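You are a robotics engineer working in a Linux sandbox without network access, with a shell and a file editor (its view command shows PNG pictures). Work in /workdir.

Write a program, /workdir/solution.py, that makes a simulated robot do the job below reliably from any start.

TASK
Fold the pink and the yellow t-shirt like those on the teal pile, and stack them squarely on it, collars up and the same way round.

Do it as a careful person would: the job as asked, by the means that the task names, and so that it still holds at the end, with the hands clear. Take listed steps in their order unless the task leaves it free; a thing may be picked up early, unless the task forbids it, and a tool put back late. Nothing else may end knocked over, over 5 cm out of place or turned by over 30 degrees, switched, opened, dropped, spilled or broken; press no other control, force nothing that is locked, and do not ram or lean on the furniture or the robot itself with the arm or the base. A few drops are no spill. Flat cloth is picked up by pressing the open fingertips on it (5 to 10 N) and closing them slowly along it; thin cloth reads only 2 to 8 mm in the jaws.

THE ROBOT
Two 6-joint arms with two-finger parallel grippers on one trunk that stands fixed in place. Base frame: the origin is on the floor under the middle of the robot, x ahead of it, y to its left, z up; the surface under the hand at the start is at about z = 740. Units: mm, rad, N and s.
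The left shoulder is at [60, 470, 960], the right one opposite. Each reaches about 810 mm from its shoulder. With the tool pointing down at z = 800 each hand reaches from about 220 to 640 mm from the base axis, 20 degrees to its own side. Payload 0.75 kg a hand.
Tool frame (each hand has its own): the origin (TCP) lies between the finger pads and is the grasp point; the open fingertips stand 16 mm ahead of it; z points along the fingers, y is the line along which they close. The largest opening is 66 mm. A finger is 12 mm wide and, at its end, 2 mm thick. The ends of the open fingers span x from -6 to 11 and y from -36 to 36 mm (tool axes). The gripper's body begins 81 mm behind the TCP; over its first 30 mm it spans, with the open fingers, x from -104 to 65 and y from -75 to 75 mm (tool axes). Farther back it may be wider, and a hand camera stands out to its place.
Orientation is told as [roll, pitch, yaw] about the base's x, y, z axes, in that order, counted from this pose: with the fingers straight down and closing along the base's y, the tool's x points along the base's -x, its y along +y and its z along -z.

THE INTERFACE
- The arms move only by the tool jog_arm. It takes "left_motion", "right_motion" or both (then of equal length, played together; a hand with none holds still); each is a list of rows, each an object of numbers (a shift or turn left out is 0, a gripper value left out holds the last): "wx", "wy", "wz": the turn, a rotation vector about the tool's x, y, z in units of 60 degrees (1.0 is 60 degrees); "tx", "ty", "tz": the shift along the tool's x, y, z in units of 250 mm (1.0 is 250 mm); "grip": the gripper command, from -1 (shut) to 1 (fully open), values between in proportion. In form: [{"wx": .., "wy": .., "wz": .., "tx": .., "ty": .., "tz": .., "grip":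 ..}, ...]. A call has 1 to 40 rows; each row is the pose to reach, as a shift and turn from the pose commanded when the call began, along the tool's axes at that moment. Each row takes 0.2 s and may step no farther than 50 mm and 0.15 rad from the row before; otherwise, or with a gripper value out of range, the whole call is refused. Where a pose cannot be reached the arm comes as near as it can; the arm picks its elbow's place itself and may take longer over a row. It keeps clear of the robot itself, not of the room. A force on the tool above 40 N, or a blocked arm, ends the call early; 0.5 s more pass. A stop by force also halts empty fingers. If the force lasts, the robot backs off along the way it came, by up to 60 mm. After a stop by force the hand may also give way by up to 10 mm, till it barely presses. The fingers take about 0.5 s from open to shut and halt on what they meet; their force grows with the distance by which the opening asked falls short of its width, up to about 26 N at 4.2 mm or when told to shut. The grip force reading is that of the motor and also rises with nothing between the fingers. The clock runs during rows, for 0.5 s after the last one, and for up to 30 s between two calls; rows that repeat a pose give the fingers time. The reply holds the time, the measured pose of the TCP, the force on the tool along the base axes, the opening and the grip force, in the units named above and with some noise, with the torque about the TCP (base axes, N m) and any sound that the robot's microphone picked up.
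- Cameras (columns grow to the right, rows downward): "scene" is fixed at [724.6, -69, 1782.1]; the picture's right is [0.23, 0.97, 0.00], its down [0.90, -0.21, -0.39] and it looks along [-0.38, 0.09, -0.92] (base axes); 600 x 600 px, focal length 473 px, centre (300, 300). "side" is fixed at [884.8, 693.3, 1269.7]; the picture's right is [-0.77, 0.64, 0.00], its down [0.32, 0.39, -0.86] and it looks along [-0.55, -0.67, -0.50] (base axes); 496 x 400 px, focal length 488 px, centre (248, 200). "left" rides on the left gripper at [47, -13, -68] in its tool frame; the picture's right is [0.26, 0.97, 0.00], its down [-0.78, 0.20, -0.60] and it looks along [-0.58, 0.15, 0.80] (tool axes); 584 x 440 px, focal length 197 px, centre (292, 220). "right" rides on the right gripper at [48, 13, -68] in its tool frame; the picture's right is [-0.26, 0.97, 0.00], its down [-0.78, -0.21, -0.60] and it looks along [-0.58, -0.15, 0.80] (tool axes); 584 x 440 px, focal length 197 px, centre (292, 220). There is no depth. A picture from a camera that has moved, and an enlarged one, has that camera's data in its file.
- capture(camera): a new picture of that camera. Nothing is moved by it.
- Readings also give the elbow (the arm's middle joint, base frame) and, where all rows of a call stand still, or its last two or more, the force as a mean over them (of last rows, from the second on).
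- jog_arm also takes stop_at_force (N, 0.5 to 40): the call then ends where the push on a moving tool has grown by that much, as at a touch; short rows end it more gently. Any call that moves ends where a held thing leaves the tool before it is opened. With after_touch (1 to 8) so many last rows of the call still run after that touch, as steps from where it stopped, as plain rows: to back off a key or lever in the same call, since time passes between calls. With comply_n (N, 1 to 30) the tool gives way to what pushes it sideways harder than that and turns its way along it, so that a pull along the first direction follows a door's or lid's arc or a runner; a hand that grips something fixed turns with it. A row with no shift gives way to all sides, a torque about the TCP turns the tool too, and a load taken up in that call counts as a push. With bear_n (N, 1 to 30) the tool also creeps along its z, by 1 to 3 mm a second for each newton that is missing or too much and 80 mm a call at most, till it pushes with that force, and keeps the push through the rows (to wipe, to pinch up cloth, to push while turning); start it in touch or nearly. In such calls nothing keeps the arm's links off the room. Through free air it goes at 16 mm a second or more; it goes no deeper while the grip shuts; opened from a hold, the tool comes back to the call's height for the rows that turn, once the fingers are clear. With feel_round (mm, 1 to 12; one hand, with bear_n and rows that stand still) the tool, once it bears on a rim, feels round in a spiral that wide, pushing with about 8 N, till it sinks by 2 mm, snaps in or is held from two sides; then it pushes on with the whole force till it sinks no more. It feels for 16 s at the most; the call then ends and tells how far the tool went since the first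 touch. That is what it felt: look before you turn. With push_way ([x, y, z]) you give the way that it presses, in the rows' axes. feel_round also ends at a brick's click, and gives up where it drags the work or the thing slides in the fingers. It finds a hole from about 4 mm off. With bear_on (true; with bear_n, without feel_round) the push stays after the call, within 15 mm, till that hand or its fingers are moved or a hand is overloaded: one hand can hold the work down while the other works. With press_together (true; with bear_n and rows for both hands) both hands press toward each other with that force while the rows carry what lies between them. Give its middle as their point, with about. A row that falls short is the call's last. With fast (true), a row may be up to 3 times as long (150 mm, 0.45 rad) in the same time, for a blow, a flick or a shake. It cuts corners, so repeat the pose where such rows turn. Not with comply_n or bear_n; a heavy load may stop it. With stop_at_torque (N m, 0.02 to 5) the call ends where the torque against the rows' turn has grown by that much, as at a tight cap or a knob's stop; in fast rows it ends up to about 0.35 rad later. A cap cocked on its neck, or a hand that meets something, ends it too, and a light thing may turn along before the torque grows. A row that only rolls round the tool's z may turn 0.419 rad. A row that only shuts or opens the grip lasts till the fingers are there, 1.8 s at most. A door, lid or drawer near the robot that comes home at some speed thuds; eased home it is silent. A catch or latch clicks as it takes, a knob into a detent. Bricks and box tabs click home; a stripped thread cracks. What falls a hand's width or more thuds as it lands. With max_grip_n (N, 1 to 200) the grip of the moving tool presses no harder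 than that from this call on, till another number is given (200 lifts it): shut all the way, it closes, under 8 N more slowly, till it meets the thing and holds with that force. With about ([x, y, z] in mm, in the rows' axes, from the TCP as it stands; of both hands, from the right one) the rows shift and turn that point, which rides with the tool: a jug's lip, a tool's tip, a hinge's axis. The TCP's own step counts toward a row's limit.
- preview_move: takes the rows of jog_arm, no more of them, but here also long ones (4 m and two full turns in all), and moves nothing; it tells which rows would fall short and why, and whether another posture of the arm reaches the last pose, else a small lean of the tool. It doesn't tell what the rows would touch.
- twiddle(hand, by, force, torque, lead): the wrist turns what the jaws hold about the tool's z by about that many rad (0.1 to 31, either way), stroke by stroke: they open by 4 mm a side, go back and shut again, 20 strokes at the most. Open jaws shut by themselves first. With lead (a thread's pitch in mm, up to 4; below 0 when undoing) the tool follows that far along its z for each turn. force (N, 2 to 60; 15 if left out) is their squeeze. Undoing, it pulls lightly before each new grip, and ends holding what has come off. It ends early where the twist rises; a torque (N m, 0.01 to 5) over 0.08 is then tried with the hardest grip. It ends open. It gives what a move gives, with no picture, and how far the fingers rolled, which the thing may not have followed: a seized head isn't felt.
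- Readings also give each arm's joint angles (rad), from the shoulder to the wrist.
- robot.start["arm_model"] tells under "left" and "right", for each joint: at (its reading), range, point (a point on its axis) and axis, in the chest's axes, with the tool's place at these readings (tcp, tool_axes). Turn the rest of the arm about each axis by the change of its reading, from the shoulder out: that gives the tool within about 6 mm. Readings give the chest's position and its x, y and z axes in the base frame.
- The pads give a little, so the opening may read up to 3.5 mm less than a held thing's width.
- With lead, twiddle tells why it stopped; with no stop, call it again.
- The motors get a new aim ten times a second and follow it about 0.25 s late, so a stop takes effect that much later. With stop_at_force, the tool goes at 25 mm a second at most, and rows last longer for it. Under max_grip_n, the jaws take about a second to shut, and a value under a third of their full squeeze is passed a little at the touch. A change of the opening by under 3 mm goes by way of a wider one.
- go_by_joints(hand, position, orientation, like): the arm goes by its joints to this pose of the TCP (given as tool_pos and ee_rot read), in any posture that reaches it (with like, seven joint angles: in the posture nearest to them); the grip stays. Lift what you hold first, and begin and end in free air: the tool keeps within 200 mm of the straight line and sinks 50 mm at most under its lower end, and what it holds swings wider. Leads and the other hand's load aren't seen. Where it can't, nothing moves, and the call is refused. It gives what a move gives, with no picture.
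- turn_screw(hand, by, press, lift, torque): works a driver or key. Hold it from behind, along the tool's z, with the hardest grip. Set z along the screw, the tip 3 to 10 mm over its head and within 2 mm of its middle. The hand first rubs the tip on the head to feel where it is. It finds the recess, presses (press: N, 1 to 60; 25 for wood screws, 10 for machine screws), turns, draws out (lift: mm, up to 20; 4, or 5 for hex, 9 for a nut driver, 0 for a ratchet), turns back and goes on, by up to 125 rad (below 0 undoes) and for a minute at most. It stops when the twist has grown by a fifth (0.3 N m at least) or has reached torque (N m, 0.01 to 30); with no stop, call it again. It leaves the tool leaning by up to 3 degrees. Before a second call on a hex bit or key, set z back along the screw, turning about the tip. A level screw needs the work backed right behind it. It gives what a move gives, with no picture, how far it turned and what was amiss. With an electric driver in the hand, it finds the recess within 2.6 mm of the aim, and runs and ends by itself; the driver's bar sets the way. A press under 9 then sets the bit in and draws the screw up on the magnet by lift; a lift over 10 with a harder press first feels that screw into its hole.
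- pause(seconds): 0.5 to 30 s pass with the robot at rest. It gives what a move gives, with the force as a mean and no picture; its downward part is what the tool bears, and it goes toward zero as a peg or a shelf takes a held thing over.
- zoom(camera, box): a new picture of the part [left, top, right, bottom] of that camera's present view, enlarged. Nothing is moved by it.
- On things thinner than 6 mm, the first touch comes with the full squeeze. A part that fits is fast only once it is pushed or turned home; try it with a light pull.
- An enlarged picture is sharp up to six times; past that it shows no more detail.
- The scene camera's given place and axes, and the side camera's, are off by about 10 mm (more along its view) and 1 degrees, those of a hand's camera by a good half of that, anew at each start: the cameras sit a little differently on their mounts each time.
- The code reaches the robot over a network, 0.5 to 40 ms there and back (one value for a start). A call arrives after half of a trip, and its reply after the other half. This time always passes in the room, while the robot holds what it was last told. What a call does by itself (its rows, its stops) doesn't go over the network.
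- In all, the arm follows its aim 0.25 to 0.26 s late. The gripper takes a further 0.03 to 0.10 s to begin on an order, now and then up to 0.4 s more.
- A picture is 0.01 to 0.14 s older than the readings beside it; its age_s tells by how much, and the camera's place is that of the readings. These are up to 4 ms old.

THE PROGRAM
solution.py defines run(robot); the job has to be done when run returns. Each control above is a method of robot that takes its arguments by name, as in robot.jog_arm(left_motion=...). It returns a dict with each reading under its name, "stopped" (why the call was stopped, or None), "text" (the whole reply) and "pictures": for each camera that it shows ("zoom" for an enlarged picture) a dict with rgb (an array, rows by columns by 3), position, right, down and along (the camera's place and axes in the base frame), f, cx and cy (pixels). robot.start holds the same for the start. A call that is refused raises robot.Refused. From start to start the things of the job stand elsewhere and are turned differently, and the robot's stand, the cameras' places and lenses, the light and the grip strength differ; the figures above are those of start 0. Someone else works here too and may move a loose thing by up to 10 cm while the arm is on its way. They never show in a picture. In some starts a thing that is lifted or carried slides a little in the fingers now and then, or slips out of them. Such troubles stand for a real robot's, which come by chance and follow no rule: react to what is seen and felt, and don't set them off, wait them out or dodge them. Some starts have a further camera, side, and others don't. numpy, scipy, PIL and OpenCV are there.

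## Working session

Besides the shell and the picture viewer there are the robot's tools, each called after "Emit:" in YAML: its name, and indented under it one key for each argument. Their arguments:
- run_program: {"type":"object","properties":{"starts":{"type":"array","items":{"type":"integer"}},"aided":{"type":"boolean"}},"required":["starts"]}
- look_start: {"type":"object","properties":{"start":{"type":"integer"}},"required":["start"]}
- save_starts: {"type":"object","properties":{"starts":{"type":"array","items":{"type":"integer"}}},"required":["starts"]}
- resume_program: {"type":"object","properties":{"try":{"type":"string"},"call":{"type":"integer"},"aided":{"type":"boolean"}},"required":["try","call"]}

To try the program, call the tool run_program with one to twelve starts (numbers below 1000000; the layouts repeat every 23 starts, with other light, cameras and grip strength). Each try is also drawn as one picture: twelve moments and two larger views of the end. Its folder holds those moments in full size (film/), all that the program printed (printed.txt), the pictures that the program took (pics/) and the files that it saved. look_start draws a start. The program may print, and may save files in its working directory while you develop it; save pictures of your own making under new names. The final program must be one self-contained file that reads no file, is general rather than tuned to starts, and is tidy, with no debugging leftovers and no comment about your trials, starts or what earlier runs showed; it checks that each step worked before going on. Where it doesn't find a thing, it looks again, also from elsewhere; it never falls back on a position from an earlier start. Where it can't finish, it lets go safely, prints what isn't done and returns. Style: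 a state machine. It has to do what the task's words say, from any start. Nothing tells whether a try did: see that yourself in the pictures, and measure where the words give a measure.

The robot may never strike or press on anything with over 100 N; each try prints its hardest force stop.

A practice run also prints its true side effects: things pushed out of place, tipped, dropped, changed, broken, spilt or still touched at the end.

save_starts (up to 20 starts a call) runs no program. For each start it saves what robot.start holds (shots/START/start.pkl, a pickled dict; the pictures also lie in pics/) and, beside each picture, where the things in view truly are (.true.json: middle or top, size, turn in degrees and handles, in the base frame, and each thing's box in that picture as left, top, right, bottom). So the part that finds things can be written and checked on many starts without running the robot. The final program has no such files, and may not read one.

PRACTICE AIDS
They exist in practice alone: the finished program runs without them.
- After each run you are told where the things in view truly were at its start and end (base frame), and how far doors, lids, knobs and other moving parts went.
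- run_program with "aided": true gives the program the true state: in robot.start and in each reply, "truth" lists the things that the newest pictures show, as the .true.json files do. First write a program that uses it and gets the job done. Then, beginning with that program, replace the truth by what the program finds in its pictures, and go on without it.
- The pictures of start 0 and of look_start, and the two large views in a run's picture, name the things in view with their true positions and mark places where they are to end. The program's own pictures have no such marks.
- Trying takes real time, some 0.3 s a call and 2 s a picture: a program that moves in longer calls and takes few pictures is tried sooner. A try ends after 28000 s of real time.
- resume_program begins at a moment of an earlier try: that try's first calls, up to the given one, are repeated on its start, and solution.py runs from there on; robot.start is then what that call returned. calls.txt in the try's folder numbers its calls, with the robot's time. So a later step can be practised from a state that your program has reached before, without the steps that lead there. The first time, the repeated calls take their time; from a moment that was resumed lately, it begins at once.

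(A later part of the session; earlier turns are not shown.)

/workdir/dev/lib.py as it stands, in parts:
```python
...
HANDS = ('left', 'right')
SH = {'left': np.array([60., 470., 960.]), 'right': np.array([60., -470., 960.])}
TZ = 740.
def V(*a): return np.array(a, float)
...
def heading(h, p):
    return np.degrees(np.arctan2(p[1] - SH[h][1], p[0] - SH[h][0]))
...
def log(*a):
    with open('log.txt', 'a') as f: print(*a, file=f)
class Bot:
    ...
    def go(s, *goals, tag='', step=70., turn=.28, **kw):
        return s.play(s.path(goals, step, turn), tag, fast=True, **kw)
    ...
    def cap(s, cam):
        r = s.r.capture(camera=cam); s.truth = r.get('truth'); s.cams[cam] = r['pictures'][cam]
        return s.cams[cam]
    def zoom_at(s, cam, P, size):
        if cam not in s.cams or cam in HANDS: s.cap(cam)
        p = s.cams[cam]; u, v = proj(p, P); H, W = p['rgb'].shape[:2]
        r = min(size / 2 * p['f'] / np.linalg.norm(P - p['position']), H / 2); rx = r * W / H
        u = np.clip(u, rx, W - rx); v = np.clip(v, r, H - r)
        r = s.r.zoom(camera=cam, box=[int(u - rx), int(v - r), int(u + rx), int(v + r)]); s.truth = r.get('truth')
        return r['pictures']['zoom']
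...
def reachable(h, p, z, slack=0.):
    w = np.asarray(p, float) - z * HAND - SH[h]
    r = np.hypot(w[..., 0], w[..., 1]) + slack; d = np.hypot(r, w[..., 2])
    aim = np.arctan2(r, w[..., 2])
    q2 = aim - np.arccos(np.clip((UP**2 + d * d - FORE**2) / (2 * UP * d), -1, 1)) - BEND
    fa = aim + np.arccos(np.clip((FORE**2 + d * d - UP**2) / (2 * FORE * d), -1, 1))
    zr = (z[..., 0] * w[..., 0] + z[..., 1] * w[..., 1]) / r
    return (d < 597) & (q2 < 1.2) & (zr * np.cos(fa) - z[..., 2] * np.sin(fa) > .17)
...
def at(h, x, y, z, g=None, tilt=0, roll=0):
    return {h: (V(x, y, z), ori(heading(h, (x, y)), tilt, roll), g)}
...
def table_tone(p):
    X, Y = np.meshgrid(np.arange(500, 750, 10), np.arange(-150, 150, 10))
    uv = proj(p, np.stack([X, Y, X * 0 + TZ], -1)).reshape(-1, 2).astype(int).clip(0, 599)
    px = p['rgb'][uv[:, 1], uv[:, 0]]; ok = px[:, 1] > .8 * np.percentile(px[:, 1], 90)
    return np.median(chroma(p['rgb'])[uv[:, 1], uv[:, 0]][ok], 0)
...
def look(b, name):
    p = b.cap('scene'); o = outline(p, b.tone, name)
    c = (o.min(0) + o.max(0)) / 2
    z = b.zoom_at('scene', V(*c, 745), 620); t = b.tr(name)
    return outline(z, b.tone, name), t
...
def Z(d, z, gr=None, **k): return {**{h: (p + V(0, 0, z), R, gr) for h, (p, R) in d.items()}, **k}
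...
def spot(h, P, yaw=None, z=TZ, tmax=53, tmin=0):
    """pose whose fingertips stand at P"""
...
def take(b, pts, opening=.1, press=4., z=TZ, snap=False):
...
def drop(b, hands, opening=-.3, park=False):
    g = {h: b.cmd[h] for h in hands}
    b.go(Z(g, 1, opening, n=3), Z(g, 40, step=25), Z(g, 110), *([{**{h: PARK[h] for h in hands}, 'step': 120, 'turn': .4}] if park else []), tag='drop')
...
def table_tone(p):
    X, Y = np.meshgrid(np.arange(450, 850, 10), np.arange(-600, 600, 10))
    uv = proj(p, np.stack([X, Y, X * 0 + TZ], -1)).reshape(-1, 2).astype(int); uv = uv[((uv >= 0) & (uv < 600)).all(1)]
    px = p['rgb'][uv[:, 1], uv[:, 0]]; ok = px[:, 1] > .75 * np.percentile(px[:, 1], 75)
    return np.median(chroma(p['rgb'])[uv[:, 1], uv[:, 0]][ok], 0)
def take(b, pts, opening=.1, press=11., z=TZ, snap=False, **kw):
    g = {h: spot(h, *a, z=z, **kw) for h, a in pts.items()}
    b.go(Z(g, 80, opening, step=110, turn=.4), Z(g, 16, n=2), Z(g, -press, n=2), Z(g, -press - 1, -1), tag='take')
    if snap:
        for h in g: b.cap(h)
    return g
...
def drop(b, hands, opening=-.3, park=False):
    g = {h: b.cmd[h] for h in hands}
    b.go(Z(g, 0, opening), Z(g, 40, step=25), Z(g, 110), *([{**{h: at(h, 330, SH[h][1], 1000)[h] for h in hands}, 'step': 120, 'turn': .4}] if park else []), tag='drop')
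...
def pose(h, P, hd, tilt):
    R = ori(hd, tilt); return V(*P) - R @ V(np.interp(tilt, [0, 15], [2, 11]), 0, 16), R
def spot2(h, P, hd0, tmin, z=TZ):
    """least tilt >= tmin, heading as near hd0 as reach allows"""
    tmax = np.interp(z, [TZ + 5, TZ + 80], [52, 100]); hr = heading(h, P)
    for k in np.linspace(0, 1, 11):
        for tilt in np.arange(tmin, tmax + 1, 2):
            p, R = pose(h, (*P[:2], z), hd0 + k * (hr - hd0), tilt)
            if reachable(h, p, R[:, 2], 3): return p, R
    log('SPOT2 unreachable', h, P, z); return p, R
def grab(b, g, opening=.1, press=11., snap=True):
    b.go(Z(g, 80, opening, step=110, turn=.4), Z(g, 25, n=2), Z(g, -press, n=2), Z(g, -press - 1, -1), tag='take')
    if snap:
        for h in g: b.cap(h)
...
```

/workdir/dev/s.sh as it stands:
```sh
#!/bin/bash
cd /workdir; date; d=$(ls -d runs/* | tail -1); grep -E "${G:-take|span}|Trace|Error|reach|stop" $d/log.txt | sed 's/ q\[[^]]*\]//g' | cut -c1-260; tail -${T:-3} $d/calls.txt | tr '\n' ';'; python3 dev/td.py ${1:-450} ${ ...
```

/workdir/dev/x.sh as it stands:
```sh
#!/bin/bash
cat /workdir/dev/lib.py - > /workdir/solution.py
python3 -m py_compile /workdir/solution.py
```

```bash
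cd /workdir && G=take SIZE=450 dev/s.sh 360 5; python3 -c "
import cv2,numpy as np
a=cv2.imread('view/a.png');b=cv2.imread('view/t.png');print(a.shape,b.shape)
w=max(a.shape[1],b.shape[1]);f=lambda i:np.pad(i,((0,0),(0,w-i.shape[1]),(0,0)))
cv2.imwrite('view/t.png',np.vstack([f(a),f(b)]))"
```

```text
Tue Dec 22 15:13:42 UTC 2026
[4|117.4] take(12) l:[419.3 103.  780.5] e[-0.7  2.8  1.1] a0.3 F[-6.6  5.5  5.9] w65.7 r:[420.   42.4 766.8] e[0.9 0.8 7.7] a0.5 F[-7.1 -7.6  8.7] w65.7  
[13|119.0] take(5) l:[418.6 196.1 772.5] e[-1.4 -4.1 -4.9] a0.4 F[ 8.1 -4.  -6.5] w65.7  
[22|120.9] take(6) l:[421.  286.1 837.2] e[ 1.  -4.1 -2.2] a0.7 F[ 8.9 -2.3 -5.9] w65.7 r:[420.   42.6 840.2] e[ 0.9  1.  -8.9] a0.4 F[ 8.6  9.5 -7. ] w65.9  
77 123.1 s jog_arm;78 123.1 s capture;79 123.2 s zoom;(360, 1800, 3) (360, 1440, 3)
```

View /workdir/view/t.png

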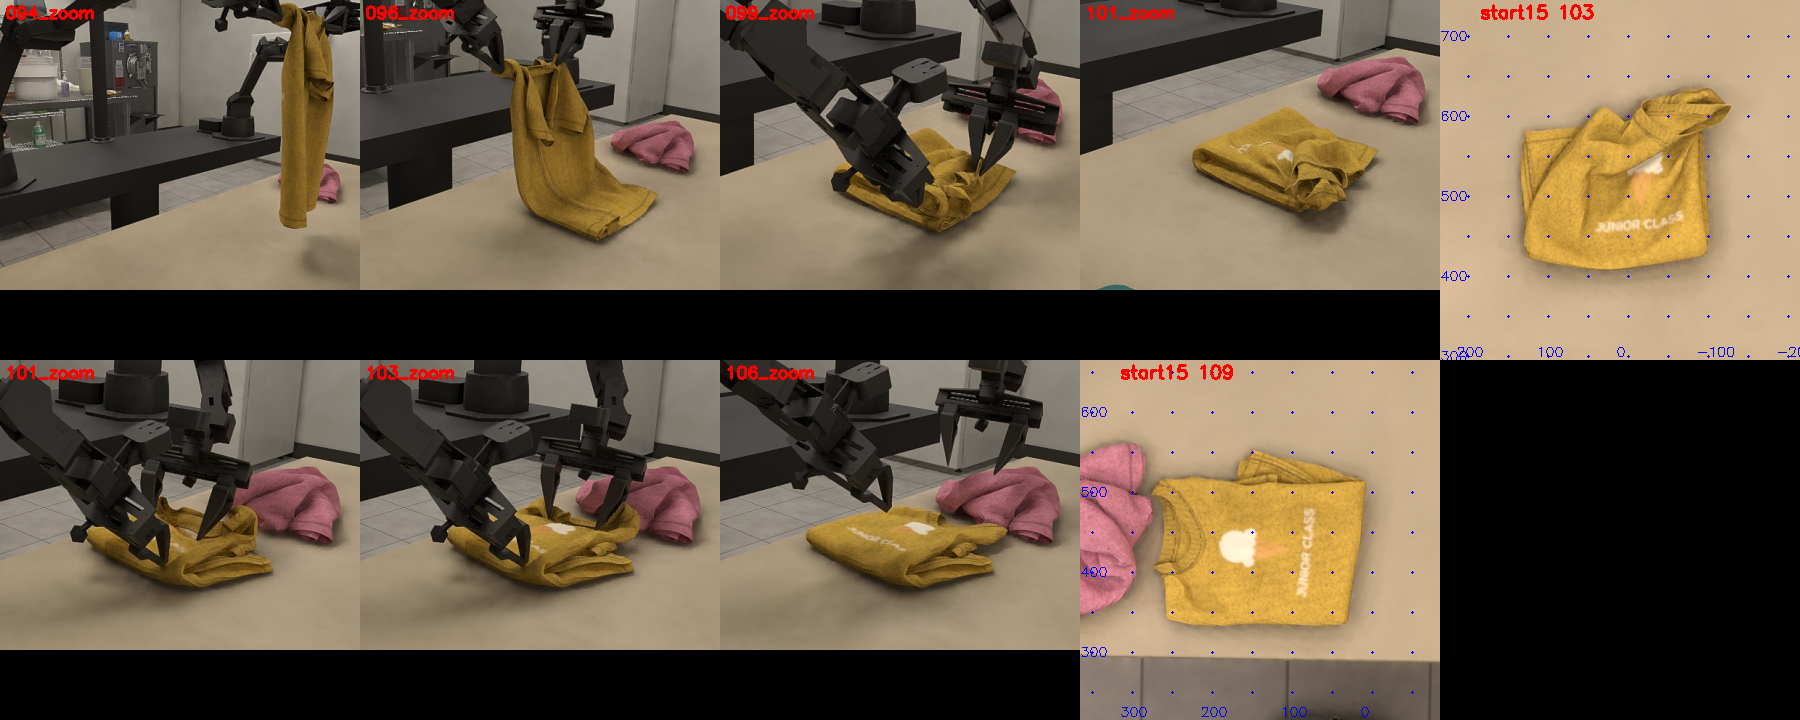

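```bash
cd /workdir; cat >> dev/lib.py <<'E'
def teal(b):
    b.cap('scene'); T=sorted([t for t in b.truth if 'teal' in t['name']],key=lambda t:t['centre'][2]); log('span',[(t['centre'],t['yaw']+90) for t in T])
    return V(*T[-1]['centre'][:2]), T[-1]['yaw']+90
def E2(a): return V(np.cos(np.radians(a)),np.sin(np.radians(a)))
AWAY={h: at(h, 330, SH[h][1], 1000)[h] for h in HANDS}
E
dev/x.sh <<'E'
@guard
def run(robot):
    b=Bot(robot); b.tone=table_tone(b.cap('scene')); name='yellow'; h='left'
    take(b,{h:((441,390),90)},opening=1,press=0); b.go({h:spot(h,(420,500),90,TZ+120),'step':60},{h:spot(h,(400,730),90,TZ+40),'step':60}); drop(b,[h],opening=1)
    take(b,{h:((435,255),90)}); b.go({h:spot(h,(435,555),90,TZ+6),'step':40}); drop(b,[h],park=True)
    c,a=teal(b); h='right'
    S=lambda P,z,g=None,**k:{h:(*spot(h,P,None,z,tmin=20),g),**k}
    T=V(430,-30)
    b.go(S(c,860,-1),S(c,795,n=2),S(c,768,n=2),S(T,768,step=35),S(T,860),tag='take'); c,a=teal(b)
    def W(c,a,z,**k): return {'left':(*spot2('left',c+80*E2(a),-75,35,z),-1),'right':(*spot2('right',c-80*E2(a),75,35,z),-1),**k}
    a0=90-(90-a)/2; a1=90+(90-a)/2
    b.go(W(c,a0,860),W(c,a0,795),W(c,a0,768,n=2),*[W(c+k*(V(435,-10)-c),a0+k*(a1-a0),768,step=25) for k in np.linspace(0,1,7)[1:]],tag='take'); teal(b); b.zoom_at('side',V(430,0,800),500)
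    b.go(Z(b.cmd,80),AWAY); teal(b); b.zoom_at('scene',V(430,200,760),900)
E
```

```text
(no output)
```

Emit:
resume_program:
  try: "028_start15"
  call: 55
  aided: true

```text
start 15: the program ran to its end; ended at 129 s after 16 calls; force stops 0; side effects: shirt pile was pushed out of place; picture: runs/039_start15/film.png
truly, at the start (base frame, mm): pink t-shirt middle [441.0, 371.0, 766.0], its own corners (two of the hem, then the upper outer ends) [[460.0, 367.0, 741.0], [418.0, 419.0, 741.0], [392.0, 452.0, 745.0], [516.0, 306.0, 741.0]], the middle of its top edge [426.0, 485.0, 741.0], 24% lying open; yellow t-shirt middle [434.0, -359.0, 766.0], its own corners (two of the hem, then the upper outer ends) [[421.0, -346.0, 741.0], [427.0, -413.0, 741.0], [432.0, -454.0, 745.0], [406.0, -264.0, 741.0]], the middle of its top edge [386.0, -463.0, 741.0], 24% lying open
truly, at the end (base frame, mm): pink t-shirt middle [403.0, 696.0, 762.0], its own corners (two of the hem, then the upper outer ends) [[432.0, 705.0, 742.0], [382.0, 677.0, 741.0], [350.0, 711.0, 747.0], [485.0, 627.0, 741.0]], the middle of its top edge [399.0, 732.0, 743.0], 21% lying open; yellow t-shirt middle [450.0, 338.0, 749.0], its own corners (two of the hem, then the upper outer ends) [[398.0, 550.0, 747.0], [507.0, 568.0, 752.0], [471.0, 233.0, 753.0], [484.0, 219.0, 745.0]], the middle of its top edge [475.0, 149.0, 742.0], 49% lying open
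EXC list index out of range
```

```bash
cd /workdir && SIZE=900 dev/s.sh 600 2
```

```text
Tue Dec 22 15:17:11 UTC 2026
[15|105.6] take(7) l:[452.1 385.9 768.3] e[ 9.1 -4.1 13.3] a2.2 F[-6.3  1.8 21.3] w24.3  
[54|112.3] take(10) l:[439.1 249.5 757.6] e[ 2.1 -5.5 13.6] a1.1 F[-8.7  4.4 18.9] w1.8  
span [([705.0, -441.0, 750.0], -1.0), ([695.0, -445.0, 771.0], 1.0)]
[69|122.7] take(27) r:[429.3 -27.8 864.5] e[ -3.8  -1.5 -14.3] a1.4 F[-0.6 -0.9 -5.8] w0.1  
span [([482.0, -59.0, 750.0], 28.0), ([446.0, -50.0, 771.0], 31.0)]
[72|126.8] take(17) l:[405.6  59.  792.3] e[10.  -0.8  4.9] a1.1 F[ 8.7 -6.9  0.8] w0.0 r:[474.6 -81.8 792.2] e[ 0.2 -2.   4.8] a0.5 F[-10.6  -8.5   5. ] w0.1  
span [([479.0, 0.0, 750.0], 76.0), ([446.0, -22.0, 768.0], 81.0)]
span []
Traceback (most recent call last):
IndexError: list index out of range
69 127.0 s zoom;70 129.3 s jog_arm;71 129.4 s capture;
```

View /workdir/view/t.png

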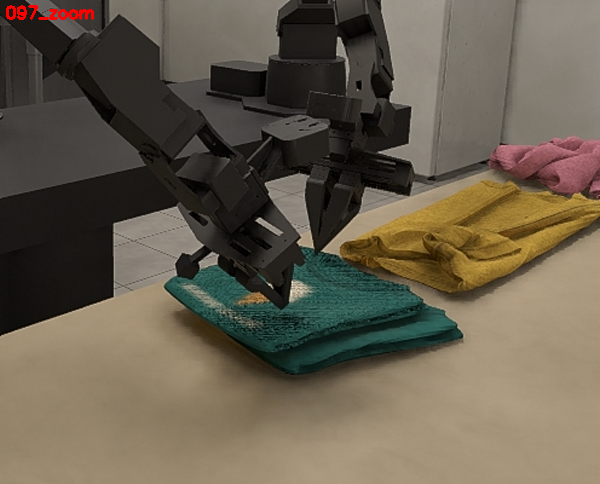

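```bash
cd /workdir && dev/x.sh <<'E'
@guard
def run(robot):
    b=Bot(robot); b.tone=table_tone(b.cap('scene')); name='yellow'
    O,t=look(b,name)
    Q=O[(O[:,1]>O[:,1].min()+45)&(O[:,1]<O[:,1].min()+70)]; xn,xf=Q[:,0].min()+16,Q[:,0].max()-16
    ys=[O[np.abs(O[:,0]-x)<5][:,1].min()+14 for x in (xn,xf)]; log('span',xn,xf,ys)
    w=(xf-xn)/2
    grab(b,{'left':spot2('left',(xn,ys[0]),-75,30),'right':spot2('right',(xf,ys[1]),70,30)},.3)
    P=lambda x,y,z,**k:{'left':spot2('left',(x-w,y),-75,30,TZ+z),'right':spot2('right',(x+w+5,y),70,30,TZ+z),'step':55,**k}
    x0=(xn+xf)/2; cx,cy,H=446,-22,42
    b.go(P(x0,150,60),P(x0,150,250),P(cx,60,370),P(cx,cy-45,H+350),tag='take'); b.zoom_at('side',V(440,50,920),600)
    b.go(P(cx,cy-115,H+250),tag='take'); b.zoom_at('side',V(440,0,880),500)
    b.go(P(cx,cy-105,H+185),P(cx,cy-40,H+160),P(cx,cy+15,H+95),P(cx,cy+35,H+30),tag='take')
    drop(b,HANDS,park=True); b.zoom_at('side',V(440,0,800),400); look(b,name)
    L=lambda y,z,g=None,**k:{'left':(*pose('left',(cx,cy+y,TZ+H+z),-75,35),g),**k}
    R=lambda y,z,g=None,**k:{'right':(*pose('right',(cx,cy+y,TZ+H+z),75,45),g),**k}
    b.go({**L(-10,110,1),**R(-80,110,1)},{**L(-25,20),**R(-80,0),'step':30},L(140,18,step=30),L(160,80),R(-80,90),AWAY,tag='take'); b.zoom_at('side',V(440,0,800),400); look(b,name)
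E
```

```text
(no output)
```

Emit:
resume_program:
  try: "039_start15"
  call: 70

```text
start 15: the program ran to its end; ended at 148 s after 20 calls; force stops 0; side effects: shirt pile was pushed out of place; picture: runs/040_start15/film.png
truly, at the start (base frame, mm): pink t-shirt middle [441.0, 371.0, 766.0], its own corners (two of the hem, then the upper outer ends) [[460.0, 367.0, 741.0], [418.0, 419.0, 741.0], [392.0, 452.0, 745.0], [516.0, 306.0, 741.0]], the middle of its top edge [426.0, 485.0, 741.0], 24% lying open; yellow t-shirt middle [434.0, -359.0, 766.0], its own corners (two of the hem, then the upper outer ends) [[421.0, -346.0, 741.0], [427.0, -413.0, 741.0], [432.0, -454.0, 745.0], [406.0, -264.0, 741.0]], the middle of its top edge [386.0, -463.0, 741.0], 24% lying open
truly, at the end (base frame, mm): pink t-shirt middle [403.0, 696.0, 762.0], its own corners (two of the hem, then the upper outer ends) [[432.0, 705.0, 742.0], [382.0, 677.0, 741.0], [350.0, 711.0, 747.0], [485.0, 627.0, 741.0]], the middle of its top edge [399.0, 732.0, 743.0], 21% lying open; yellow t-shirt middle [450.0, 338.0, 749.0], its own corners (two of the hem, then the upper outer ends) [[398.0, 550.0, 747.0], [507.0, 568.0, 752.0], [471.0, 233.0, 753.0], [484.0, 219.0, 745.0]], the middle of its top edge [475.0, 149.0, 742.0], 49% lying open
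```

```bash
cd /workdir && T=6 SIZE=500 dev/s.sh 400 5
```

```text
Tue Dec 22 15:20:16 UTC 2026
span 391.6496313523527 526.8753969659849 [np.float64(163.90618556377657), np.float64(152.95030499920423)]
SPOT2 unreachable left (np.float64(391.6496313523527), np.float64(163.90618556377657)) 740.0
SPOT2 unreachable right (np.float64(526.8753969659849), np.float64(152.95030499920423)) 740.0
[3|132.0] take(12) l:[385.4 171.3 840.1] e[-2.   3.4 93.6] a8.5 F[-5.4  6.5  3.6] w43.0 r:[521.  129.4 851.2] e[ -2.4 -18.9 104.7] a2.3 F[-5.2 -6.4  5.9] w42.8  ['right hand out of reach, approached as far as the arm can: row 7 (row 7: joint 2 at its end (1 is
SPOT2 unreachable right (np.float64(531.8753969659849), 150) 800.0
[6|133.5] take(15) l:[389.6 144.2 819.9] e[  12.   208.1 -331.3] a13.6 F[-7.7  4.5  3.2] w43.0 r:[523.1 138.1 826.6] e[   5.6  208.1 -324.6] a37.7 F[3.1 4.2 5.1] w42.8  ['right hand out of reach, approached as far as the arm can: row 4 (row 4: joint 2 at its e
[10|136.4] take(8) l:[ 382.8 -130.3 1045.2] e[ 5.4  3.  -5.8] a0.8 F[-10.5  17.1  -5.1] w43.0 r:[ 516.8 -132.9 1030. ] e[ -2.3   2.7 -21.4] a2.0 F[-2.8 -1.8 -3.9] w42.8  
[11|138.7] take(8) l:[382.7   8.4 835.5] e[ 3.9 -3.1  4.1] a0.6 F[-0.3 -2.9  4.1] w43.0 r:[515.4   9.1 819. ] e[ -3.7  -5.3 -12.4] a1.5 F[-16.2 -14.9   1.7] w42.8  
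[18|148.0] take(27) l:[332.6 467.9 990.9] e[ 2.6 -2.1 -9.1] a1.4 F[-0.7  1.1 -5.2] w65.8 r:[ 327.4 -467.7  987.8] e[ -2.6   2.3 -12.2] a1.9 F[-1.2 -0.6 -5. ] w65.8  
85 141.8 s capture;86 141.9 s zoom;87 148.0 s jog_arm;88 148.1 s zoom;89 148.1 s capture;90 148.2 s zoom;
```

View /workdir/view/t.png

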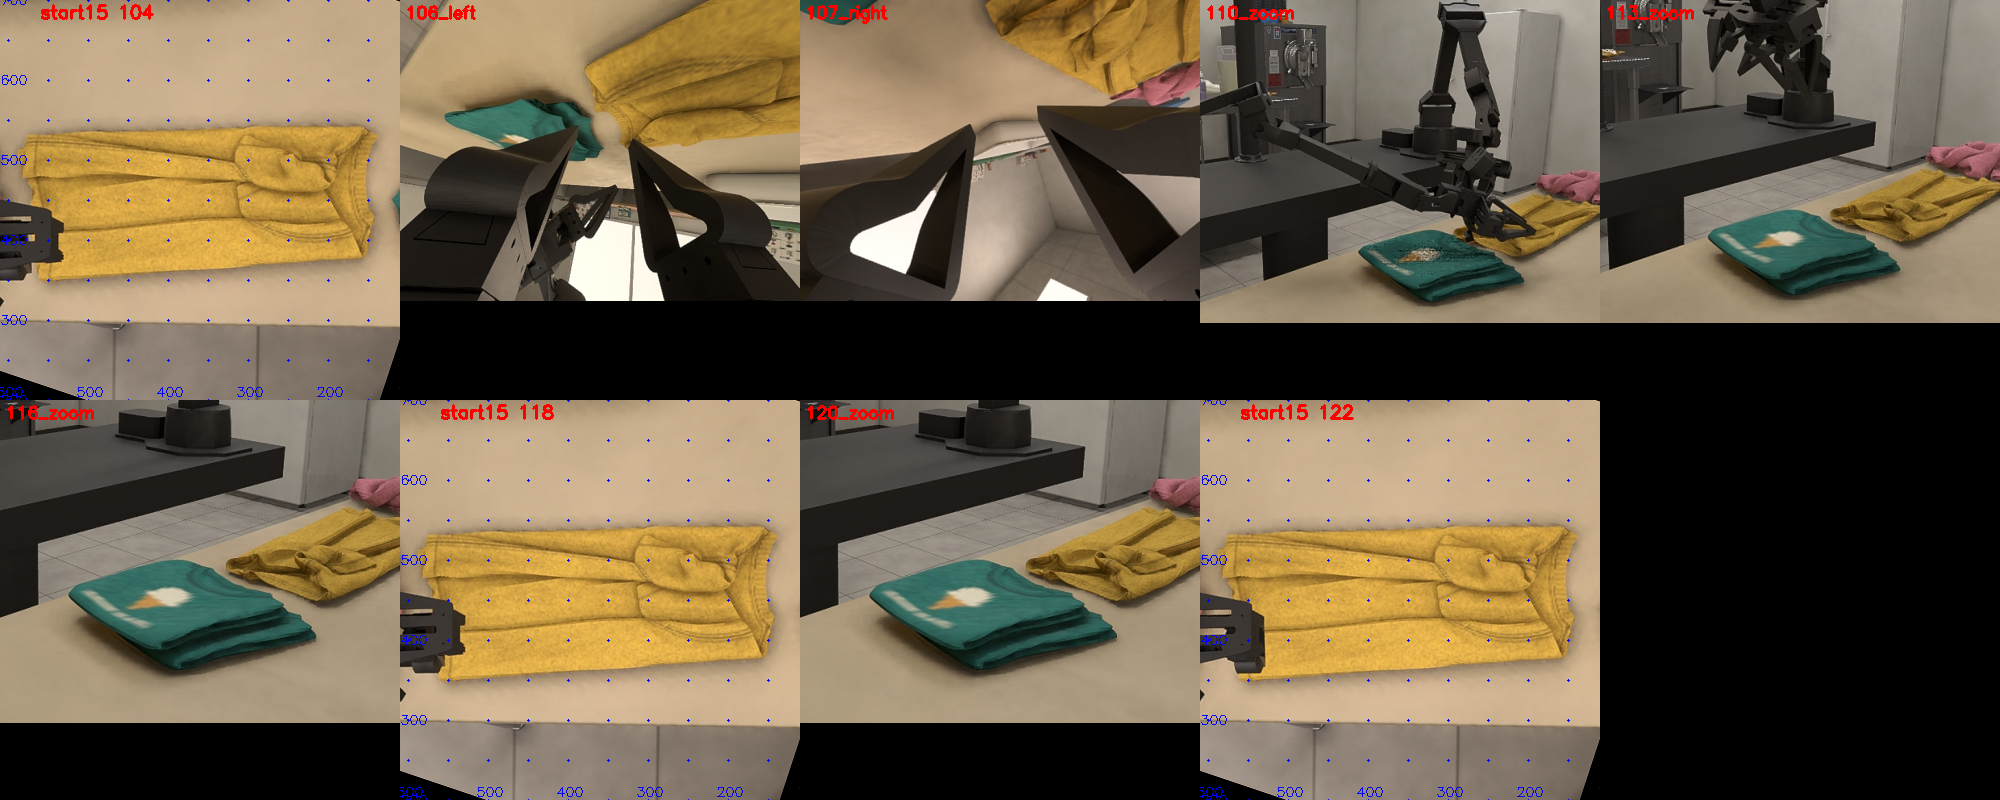

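```bash
cd /workdir && cat >> dev/lib.py <<'E'
_HD,_TL=[a.ravel() for a in np.meshgrid(np.arange(-70,71,2.),np.arange(-20,110,1.))]
_K=np.argsort(_HD**2)
def spot2(h,P,hd0,t0,z=TZ):
    hd=np.radians(hd0+_HD); t=np.radians(_TL); zs=np.stack([np.sin(t)*np.cos(hd),np.sin(t)*np.sin(hd),-np.cos(t)],-1); xs=np.stack([-np.cos(t)*np.cos(hd),-np.cos(t)*np.sin(hd),-np.sin(t)],-1)
    p=V(*P[:2],z)-zs*16-xs*np.interp(_TL,[0,15],[2,11])[:,None]
    ok=reachable(h,p,zs,3)&(_TL<=np.interp(z,[TZ+5,TZ+80],[52,100]))
    if not ok.any(): log('SPOT2 unreachable',h,P,z); return spot2(h,V(*P[:2])-5*E2(heading(h,P)),hd0,t0,z)
    k=np.where(ok,2*_HD**2+(_TL-t0)**2,1e9).argmin()
    return pose(h,(*P[:2],z),hd0+_HD[k],_TL[k])
E
dev/x.sh <<'E'
@guard
def run(robot):
    b=Bot(robot); b.tone=table_tone(b.cap('scene')); name='yellow'
    O,t=look(b,name)
    Q=O[(O[:,1]>O[:,1].min()+45)&(O[:,1]<O[:,1].min()+70)]; xn,xf=Q[:,0].min()+16,Q[:,0].max()-16
    ys=[O[np.abs(O[:,0]-x)<5][:,1].min()+14 for x in (xn,xf)]; log('span',xn,xf,ys)
    w=(xf-xn)/2
    grab(b,{'right':spot2('right',(xn,ys[0]-6),75,46),'left':spot2('left',(xf,ys[1]+4),-70,30)},.3)
    P=lambda x,y,z,**k:{'right':spot2('right',(x-w,y),75,46,TZ+z),'left':spot2('left',(x+w+8,y),-70,30,TZ+z),'step':55,**k}
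    x0=(xn+xf)/2; cx,cy,H=446,-22,42
    b.go(P(x0,150,60),P(x0,150,250),P(cx,60,370),P(cx,cy-45,H+350),tag='take'); b.zoom_at('side',V(440,50,920),600)
    b.go(P(cx,cy-100,H+260),tag='take'); b.zoom_at('side',V(440,0,880),500)
    b.go(P(cx,cy-100,H+185),P(cx,cy-40,H+160),P(cx,cy+15,H+95),P(cx,cy+35,H+30),tag='take')
    drop(b,HANDS,park=True); b.zoom_at('side',V(440,0,800),400); look(b,name)
    L=lambda y,z,g=None,**k:{'left':(*pose('left',(cx,cy+y,TZ+H+z),-75,35),g),**k}
    R=lambda y,z,g=None,**k:{'right':(*pose('right',(cx,cy+y,TZ+H+z),75,45),g),**k}
    b.go({**L(-10,110,1),**R(-80,110,1)},{**L(-25,20),**R(-80,0),'step':30},L(140,18,step=30),L(160,80),R(-80,90),AWAY,tag='take'); b.zoom_at('side',V(440,0,800),400); look(b,name)
E
```

```text
(no output)
```

Emit:
resume_program:
  try: "039_start15"
  call: 70

```text
start 15: the program ran to its end; ended at 149 s after 20 calls; force stops 0; side effects: shirt pile was pushed out of place; picture: runs/041_start15/film.png
truly, at the start (base frame, mm): pink t-shirt middle [441.0, 371.0, 766.0], its own corners (two of the hem, then the upper outer ends) [[460.0, 367.0, 741.0], [418.0, 419.0, 741.0], [392.0, 452.0, 745.0], [516.0, 306.0, 741.0]], the middle of its top edge [426.0, 485.0, 741.0], 24% lying open; yellow t-shirt middle [434.0, -359.0, 766.0], its own corners (two of the hem, then the upper outer ends) [[421.0, -346.0, 741.0], [427.0, -413.0, 741.0], [432.0, -454.0, 745.0], [406.0, -264.0, 741.0]], the middle of its top edge [386.0, -463.0, 741.0], 24% lying open
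truly, at the end (base frame, mm): pink t-shirt middle [403.0, 696.0, 762.0], its own corners (two of the hem, then the upper outer ends) [[432.0, 705.0, 742.0], [382.0, 677.0, 741.0], [350.0, 711.0, 747.0], [485.0, 627.0, 741.0]], the middle of its top edge [399.0, 732.0, 743.0], 21% lying open; yellow t-shirt middle [450.0, 50.0, 791.0], its own corners (two of the hem, then the upper outer ends) [[410.0, 57.0, 789.0], [513.0, 72.0, 789.0], [534.0, 24.0, 790.0], [464.0, 119.0, 789.0]], the middle of its top edge [467.0, 164.0, 742.0], 29% lying open
```

```bash
cd /workdir && T=9 SIZE=500 dev/s.sh 400 5
```

```text
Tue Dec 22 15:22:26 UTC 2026
span 391.6496313523527 526.8753969659849 [np.float64(163.90618556377657), np.float64(152.95030499920423)]
[10|133.0] take(11) l:[530.8 152.9 757.3] e[ 3.4 -2.6  9.9] a1.2 F[-9.1  5.1 12.2] w2.6 r:[393.6 160.8 764.3] e[ 3.   6.6 17.3] a1.6 F[ -8.4 -10.3  11.8] w2.4  
[25|136.1] take(12) l:[ 515.   -58.8 1143.8] e[-2.1 -0.2 -5.1] a1.4 F[-16.4  15.8  -8.7] w2.5 r:[ 380.   -70.2 1147.6] e[ 2.6  0.5 -3.4] a0.4 F[9.1 8.8 4.9] w2.4  
[31|137.1] take(2) l:[ 515.4 -113.7 1051.5] e[-1.9 -0.6 -7.2] a1.4 F[-17.1  16.9  -5.4] w2.5 r:[ 378.  -124.7 1059.8] e[ 0.6  1.  -1.2] a0.6 F[9.4 8.5 1.5] w2.4  
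[44|139.6] take(8) l:[519.    8.3 822.3] e[-3.1 -3.3 -9.1] a1.1 F[ 14.9 -13.6  -2.9] w2.5 r:[378.4   7.5 834. ] e[ 0.7 -3.1  2.7] a0.1 F[-6.4 -9.6  3.5] w2.4  
[73|148.9] take(27) l:[327.2 467.5 992.5] e[-2.8 -2.5 -7.5] a1.5 F[ 0.2  0.3 -5.5] w65.8 r:[ 327.2 -467.2  993.7] e[-2.8  2.8 -6.3] a1.6 F[ 0.2  0.3 -5.9] w65.4  
82 139.6 s jog_arm;83 142.7 s jog_arm;84 142.7 s zoom;85 142.7 s capture;86 142.8 s zoom;87 148.9 s jog_arm;88 148.9 s zoom;89 149.0 s capture;90 149.0 s zoom;
```

View /workdir/view/t.png

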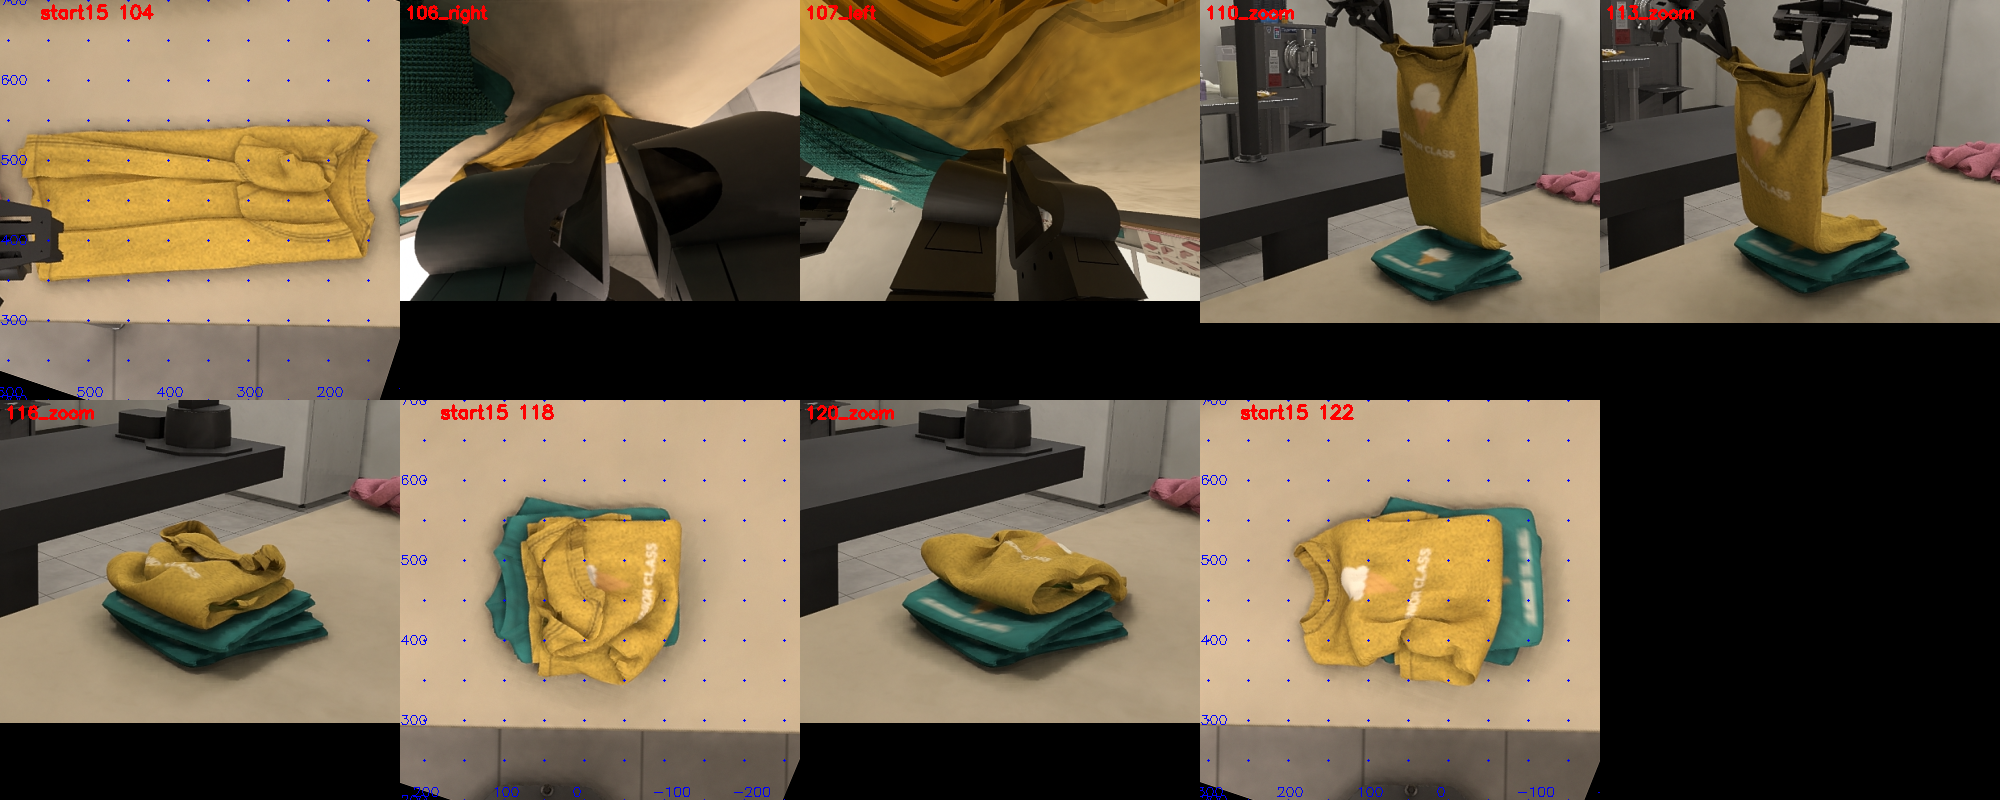

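```bash
cd /workdir; sed -n 55,64p runs/039_start15/calls.txt | tr '\n' ';'; dev/x.sh <<'E'
@guard
def run(robot):
    b=Bot(robot); b.tone=table_tone(b.cap('scene')); name='yellow'
    def W(c,a,z,g=None,**k): return {'right':(*spot2('right',c,np.interp(a,[0,90],[40,70]),30,TZ+z),g),'left':(*spot2('left',c+250*E2(a),np.interp(a,[0,90],[-50,-20]),20,TZ+z),g),**k}
    c0,c1=V(432,-105),V(370,150)
    b.go(W(c0,90,80,-1),W(c0,90,20),W(c0,90,-8,n=2),*[W(c0+k*(c1-c0),90-90*k,-8,step=35) for k in np.linspace(0,1,7)[1:]],W(c1,0,80),AWAY,tag='take')
    look(b,name); h='right'
    S=lambda P,z,g=None,**k:{h:(*spot2(h,P,20,25,z),g),**k}
    c=V(698,-443); T=V(430,-60)
    b.go(S(c,860,1),S(c,795,n=2),S(c,757,n=2),tag='take'); b.go(S((c+T)/2,757,step=30),tag='take'); b.go(S(T,757,step=30),tag='take'); teal(b); b.go(S(T,860),AWAY); b.zoom_at('scene',V(480,50,760),650)
E
```

```text
55 102.9 s jog_arm;56 103.0 s capture;57 105.6 s jog_arm;58 107.8 s jog_arm;59 109.7 s jog_arm;60 112.3 s jog_arm;61 114.5 s jog_arm;62 116.6 s jog_arm;63 116.7 s capture;64 122.7 s jog_arm;
```

Emit:
resume_program:
  try: "039_start15"
  call: 59
  aided: true

```text
start 15: the program ran to its end; ended at 128 s after 10 calls; force stops 0; side effects: shirt pile was pushed out of place; picture: runs/042_start15/film.png
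truly, at the start (base frame, mm): pink t-shirt middle [441.0, 371.0, 766.0], its own corners (two of the hem, then the upper outer ends) [[460.0, 367.0, 741.0], [418.0, 419.0, 741.0], [392.0, 452.0, 745.0], [516.0, 306.0, 741.0]], the middle of its top edge [426.0, 485.0, 741.0], 24% lying open; yellow t-shirt middle [434.0, -359.0, 766.0], its own corners (two of the hem, then the upper outer ends) [[421.0, -346.0, 741.0], [427.0, -413.0, 741.0], [432.0, -454.0, 745.0], [406.0, -264.0, 741.0]], the middle of its top edge [386.0, -463.0, 741.0], 24% lying open
truly, at the end (base frame, mm): pink t-shirt middle [403.0, 696.0, 762.0], its own corners (two of the hem, then the upper outer ends) [[432.0, 705.0, 742.0], [382.0, 677.0, 741.0], [350.0, 711.0, 747.0], [485.0, 627.0, 741.0]], the middle of its top edge [399.0, 732.0, 743.0], 21% lying open; yellow t-shirt middle [520.0, 144.0, 749.0], its own corners (two of the hem, then the upper outer ends) [[712.0, 227.0, 746.0], [752.0, 125.0, 753.0], [426.0, 113.0, 754.0], [412.0, 101.0, 745.0]], the middle of its top edge [344.0, 111.0, 742.0], 47% lying open
```

```bash
cd /workdir && T=9 SIZE=650 dev/s.sh 550 2
```

```text
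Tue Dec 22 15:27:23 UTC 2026
[16|118.0] take(36) l:[331.  466.1 999.3] e[ 1.  -3.9 -0.7] a1.0 F[ 7.  -1.5  1. ] w0.1 r:[ 326.8 -467.9  993.4] e[-3.2  2.1 -6.6] a1.8 F[-1.   1.1 -5.7] w0.0  
[19|120.8] take(10) r:[ 708.8 -441.5  796.5] e[ 7.8  0.4 20.4] a2.0 F[-8.  -0.5 15.9] w65.4  
[21|122.9] take(8) r:[ 588.1 -260.5  797.7] e[ 21.1 -10.1  21.6] a3.2 F[11.1 -1.2 12.1] w66.1  
[23|125.1] take(8) r:[452.1 -65.3 796.7] e[19.1 -6.4 20.6] a2.2 F[ -2.  -10.1  15.7] w66.1  
span [([468.0, -92.0, 750.0], -3.0), ([449.0, -79.0, 768.0], 0.0)]
61 118.0 s jog_arm;62 118.1 s capture;63 118.2 s zoom;64 120.8 s jog_arm;65 122.9 s jog_arm;66 125.1 s jog_arm;67 125.1 s capture;68 127.5 s jog_arm;69 127.5 s zoom;
```

View /workdir/view/t.png

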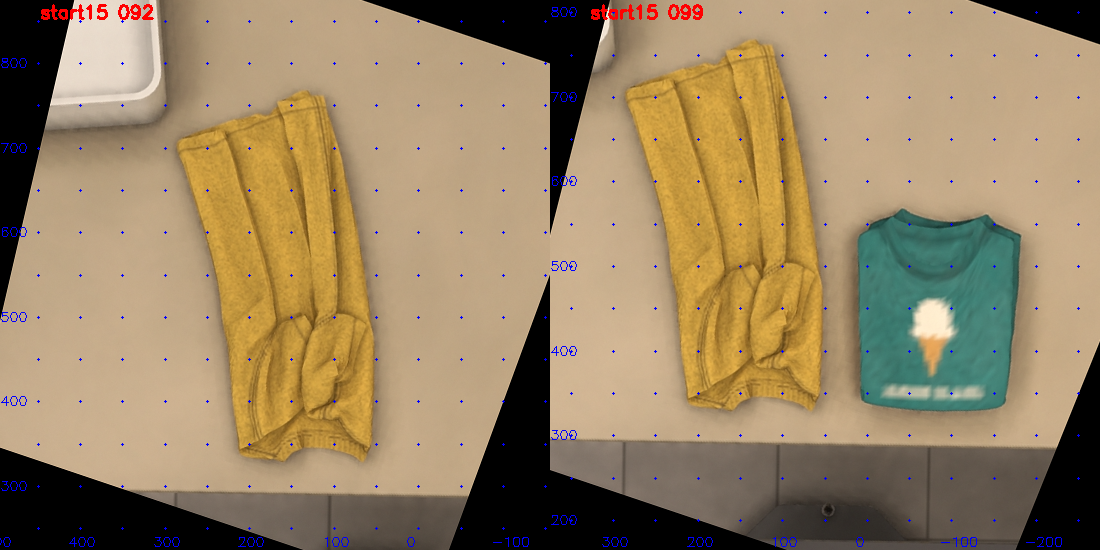

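```bash
cd /workdir; cat > dev/e_u.py <<'E'
@guard
def run(robot):
    b=Bot(robot); b.tone=table_tone(b.cap('scene')); name='yellow'
    A={'left':V(349,187),'right':V(350,62)}
    grab(b,{'right':spot2('right',A['right']-5*E2(60),85,46),'left':spot2('left',A['left']-4*E2(-45),-75,25)},.2)
    w=70
    P=lambda x,y,z,**k:{'right':spot2('right',(x,y-w),80,40,TZ+z),'left':spot2('left',(x,y+w),-80,40,TZ+z),'step':60,**k}
    cx,cy,H=445,-82,42
    b.go(P(355,125,60),P(420,125,250),P(530,120,400),P(590,80,H+430),P(585,cy,H+430,step=80),tag='take'); b.zoom_at('side',V(540,cy,980),600)
    b.go(P(cx+95,cy,H+385),P(cx-105,cy,H+225),tag='take'); b.zoom_at('side',V(440,cy,900),500)
    b.go(P(cx-95,cy,H+185),P(cx-20,cy,H+160),P(cx+45,cy,H+95),P(cx+75,cy,H+30),tag='take'); b.zoom_at('side',V(440,cy,800),400)
    drop(b,HANDS,park=True); b.zoom_at('side',V(440,cy,800),400); look(b,name)
E
dev/x.sh < dev/e_u.py
```

```text
(no output)
```

Emit:
resume_program:
  try: "042_start15"
  call: 68

```text
start 15: the program ran to its end; ended at 141 s after 15 calls; force stops 0; side effects: shirt pile was pushed out of place; picture: runs/043_start15/film.png
truly, at the start (base frame, mm): pink t-shirt middle [441.0, 371.0, 766.0], its own corners (two of the hem, then the upper outer ends) [[460.0, 367.0, 741.0], [418.0, 419.0, 741.0], [392.0, 452.0, 745.0], [516.0, 306.0, 741.0]], the middle of its top edge [426.0, 485.0, 741.0], 24% lying open; yellow t-shirt middle [434.0, -359.0, 766.0], its own corners (two of the hem, then the upper outer ends) [[421.0, -346.0, 741.0], [427.0, -413.0, 741.0], [432.0, -454.0, 745.0], [406.0, -264.0, 741.0]], the middle of its top edge [386.0, -463.0, 741.0], 24% lying open
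truly, at the end (base frame, mm): pink t-shirt middle [403.0, 696.0, 762.0], its own corners (two of the hem, then the upper outer ends) [[432.0, 705.0, 742.0], [382.0, 677.0, 741.0], [350.0, 711.0, 747.0], [485.0, 627.0, 741.0]], the middle of its top edge [399.0, 732.0, 743.0], 21% lying open; yellow t-shirt middle [469.0, -73.0, 795.0], its own corners (two of the hem, then the upper outer ends) [[509.0, 18.0, 747.0], [598.0, -125.0, 759.0], [432.0, -189.0, 758.0], [498.0, -51.0, 787.0]], the middle of its top edge [531.0, -99.0, 794.0], 29% lying open
```

```bash
cd /workdir && T=12 Z=790 SIZE=400 dev/s.sh 450 4
```

```text
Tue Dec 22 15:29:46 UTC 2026
[6|130.2] take(10) l:[353.4 183.1 760.1] e[ 6.3 -3.3 13. ] a1.7 F[-7.3  7.9 15.3] w2.4 r:[350.1  60.2 760.7] e[ 2.8  4.7 13.4] a1.3 F[-6.4 -8.7 13.4] w2.2  
[25|133.9] take(14) l:[ 575.6   -1.  1219. ] e[-3.3 -2.7 -5.4] a1.3 F[-17.7   9.8  -5.9] w2.4 r:[ 589.7 -167.1 1217. ] e[  8.2  -5.6 -11.6] a1.5 F[-3.9 -1.3 -7.2] w2.2  
[36|136.0] take(7) l:[ 341.5  -11.9 1016.7] e[ 1.8 -1.7 -9.6] a1.0 F[  7.8 -11.5   0.6] w2.4 r:[ 341.2 -151.6 1027.4] e[1.5 2.2 1.1] a0.6 F[8.2 5.6 1. ] w2.3  
[47|138.1] take(7) l:[514.1 -11.2 830.3] e[-5.6 -1.  -1. ] a1.0 F[-13.3   9.6   2.4] w2.4 r:[ 514.8 -150.8  832.5] e[-4.9  3.   1.2] a0.9 F[-10.3  -4.5   3.6] w2.3  
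72 130.3 s capture;73 133.9 s jog_arm;74 133.9 s capture;75 133.9 s zoom;76 136.0 s jog_arm;77 136.0 s zoom;78 138.1 s jog_arm;79 138.1 s zoom;80 141.1 s jog_arm;81 141.1 s zoom;82 141.2 s capture;83 141.2 s zoom;
```

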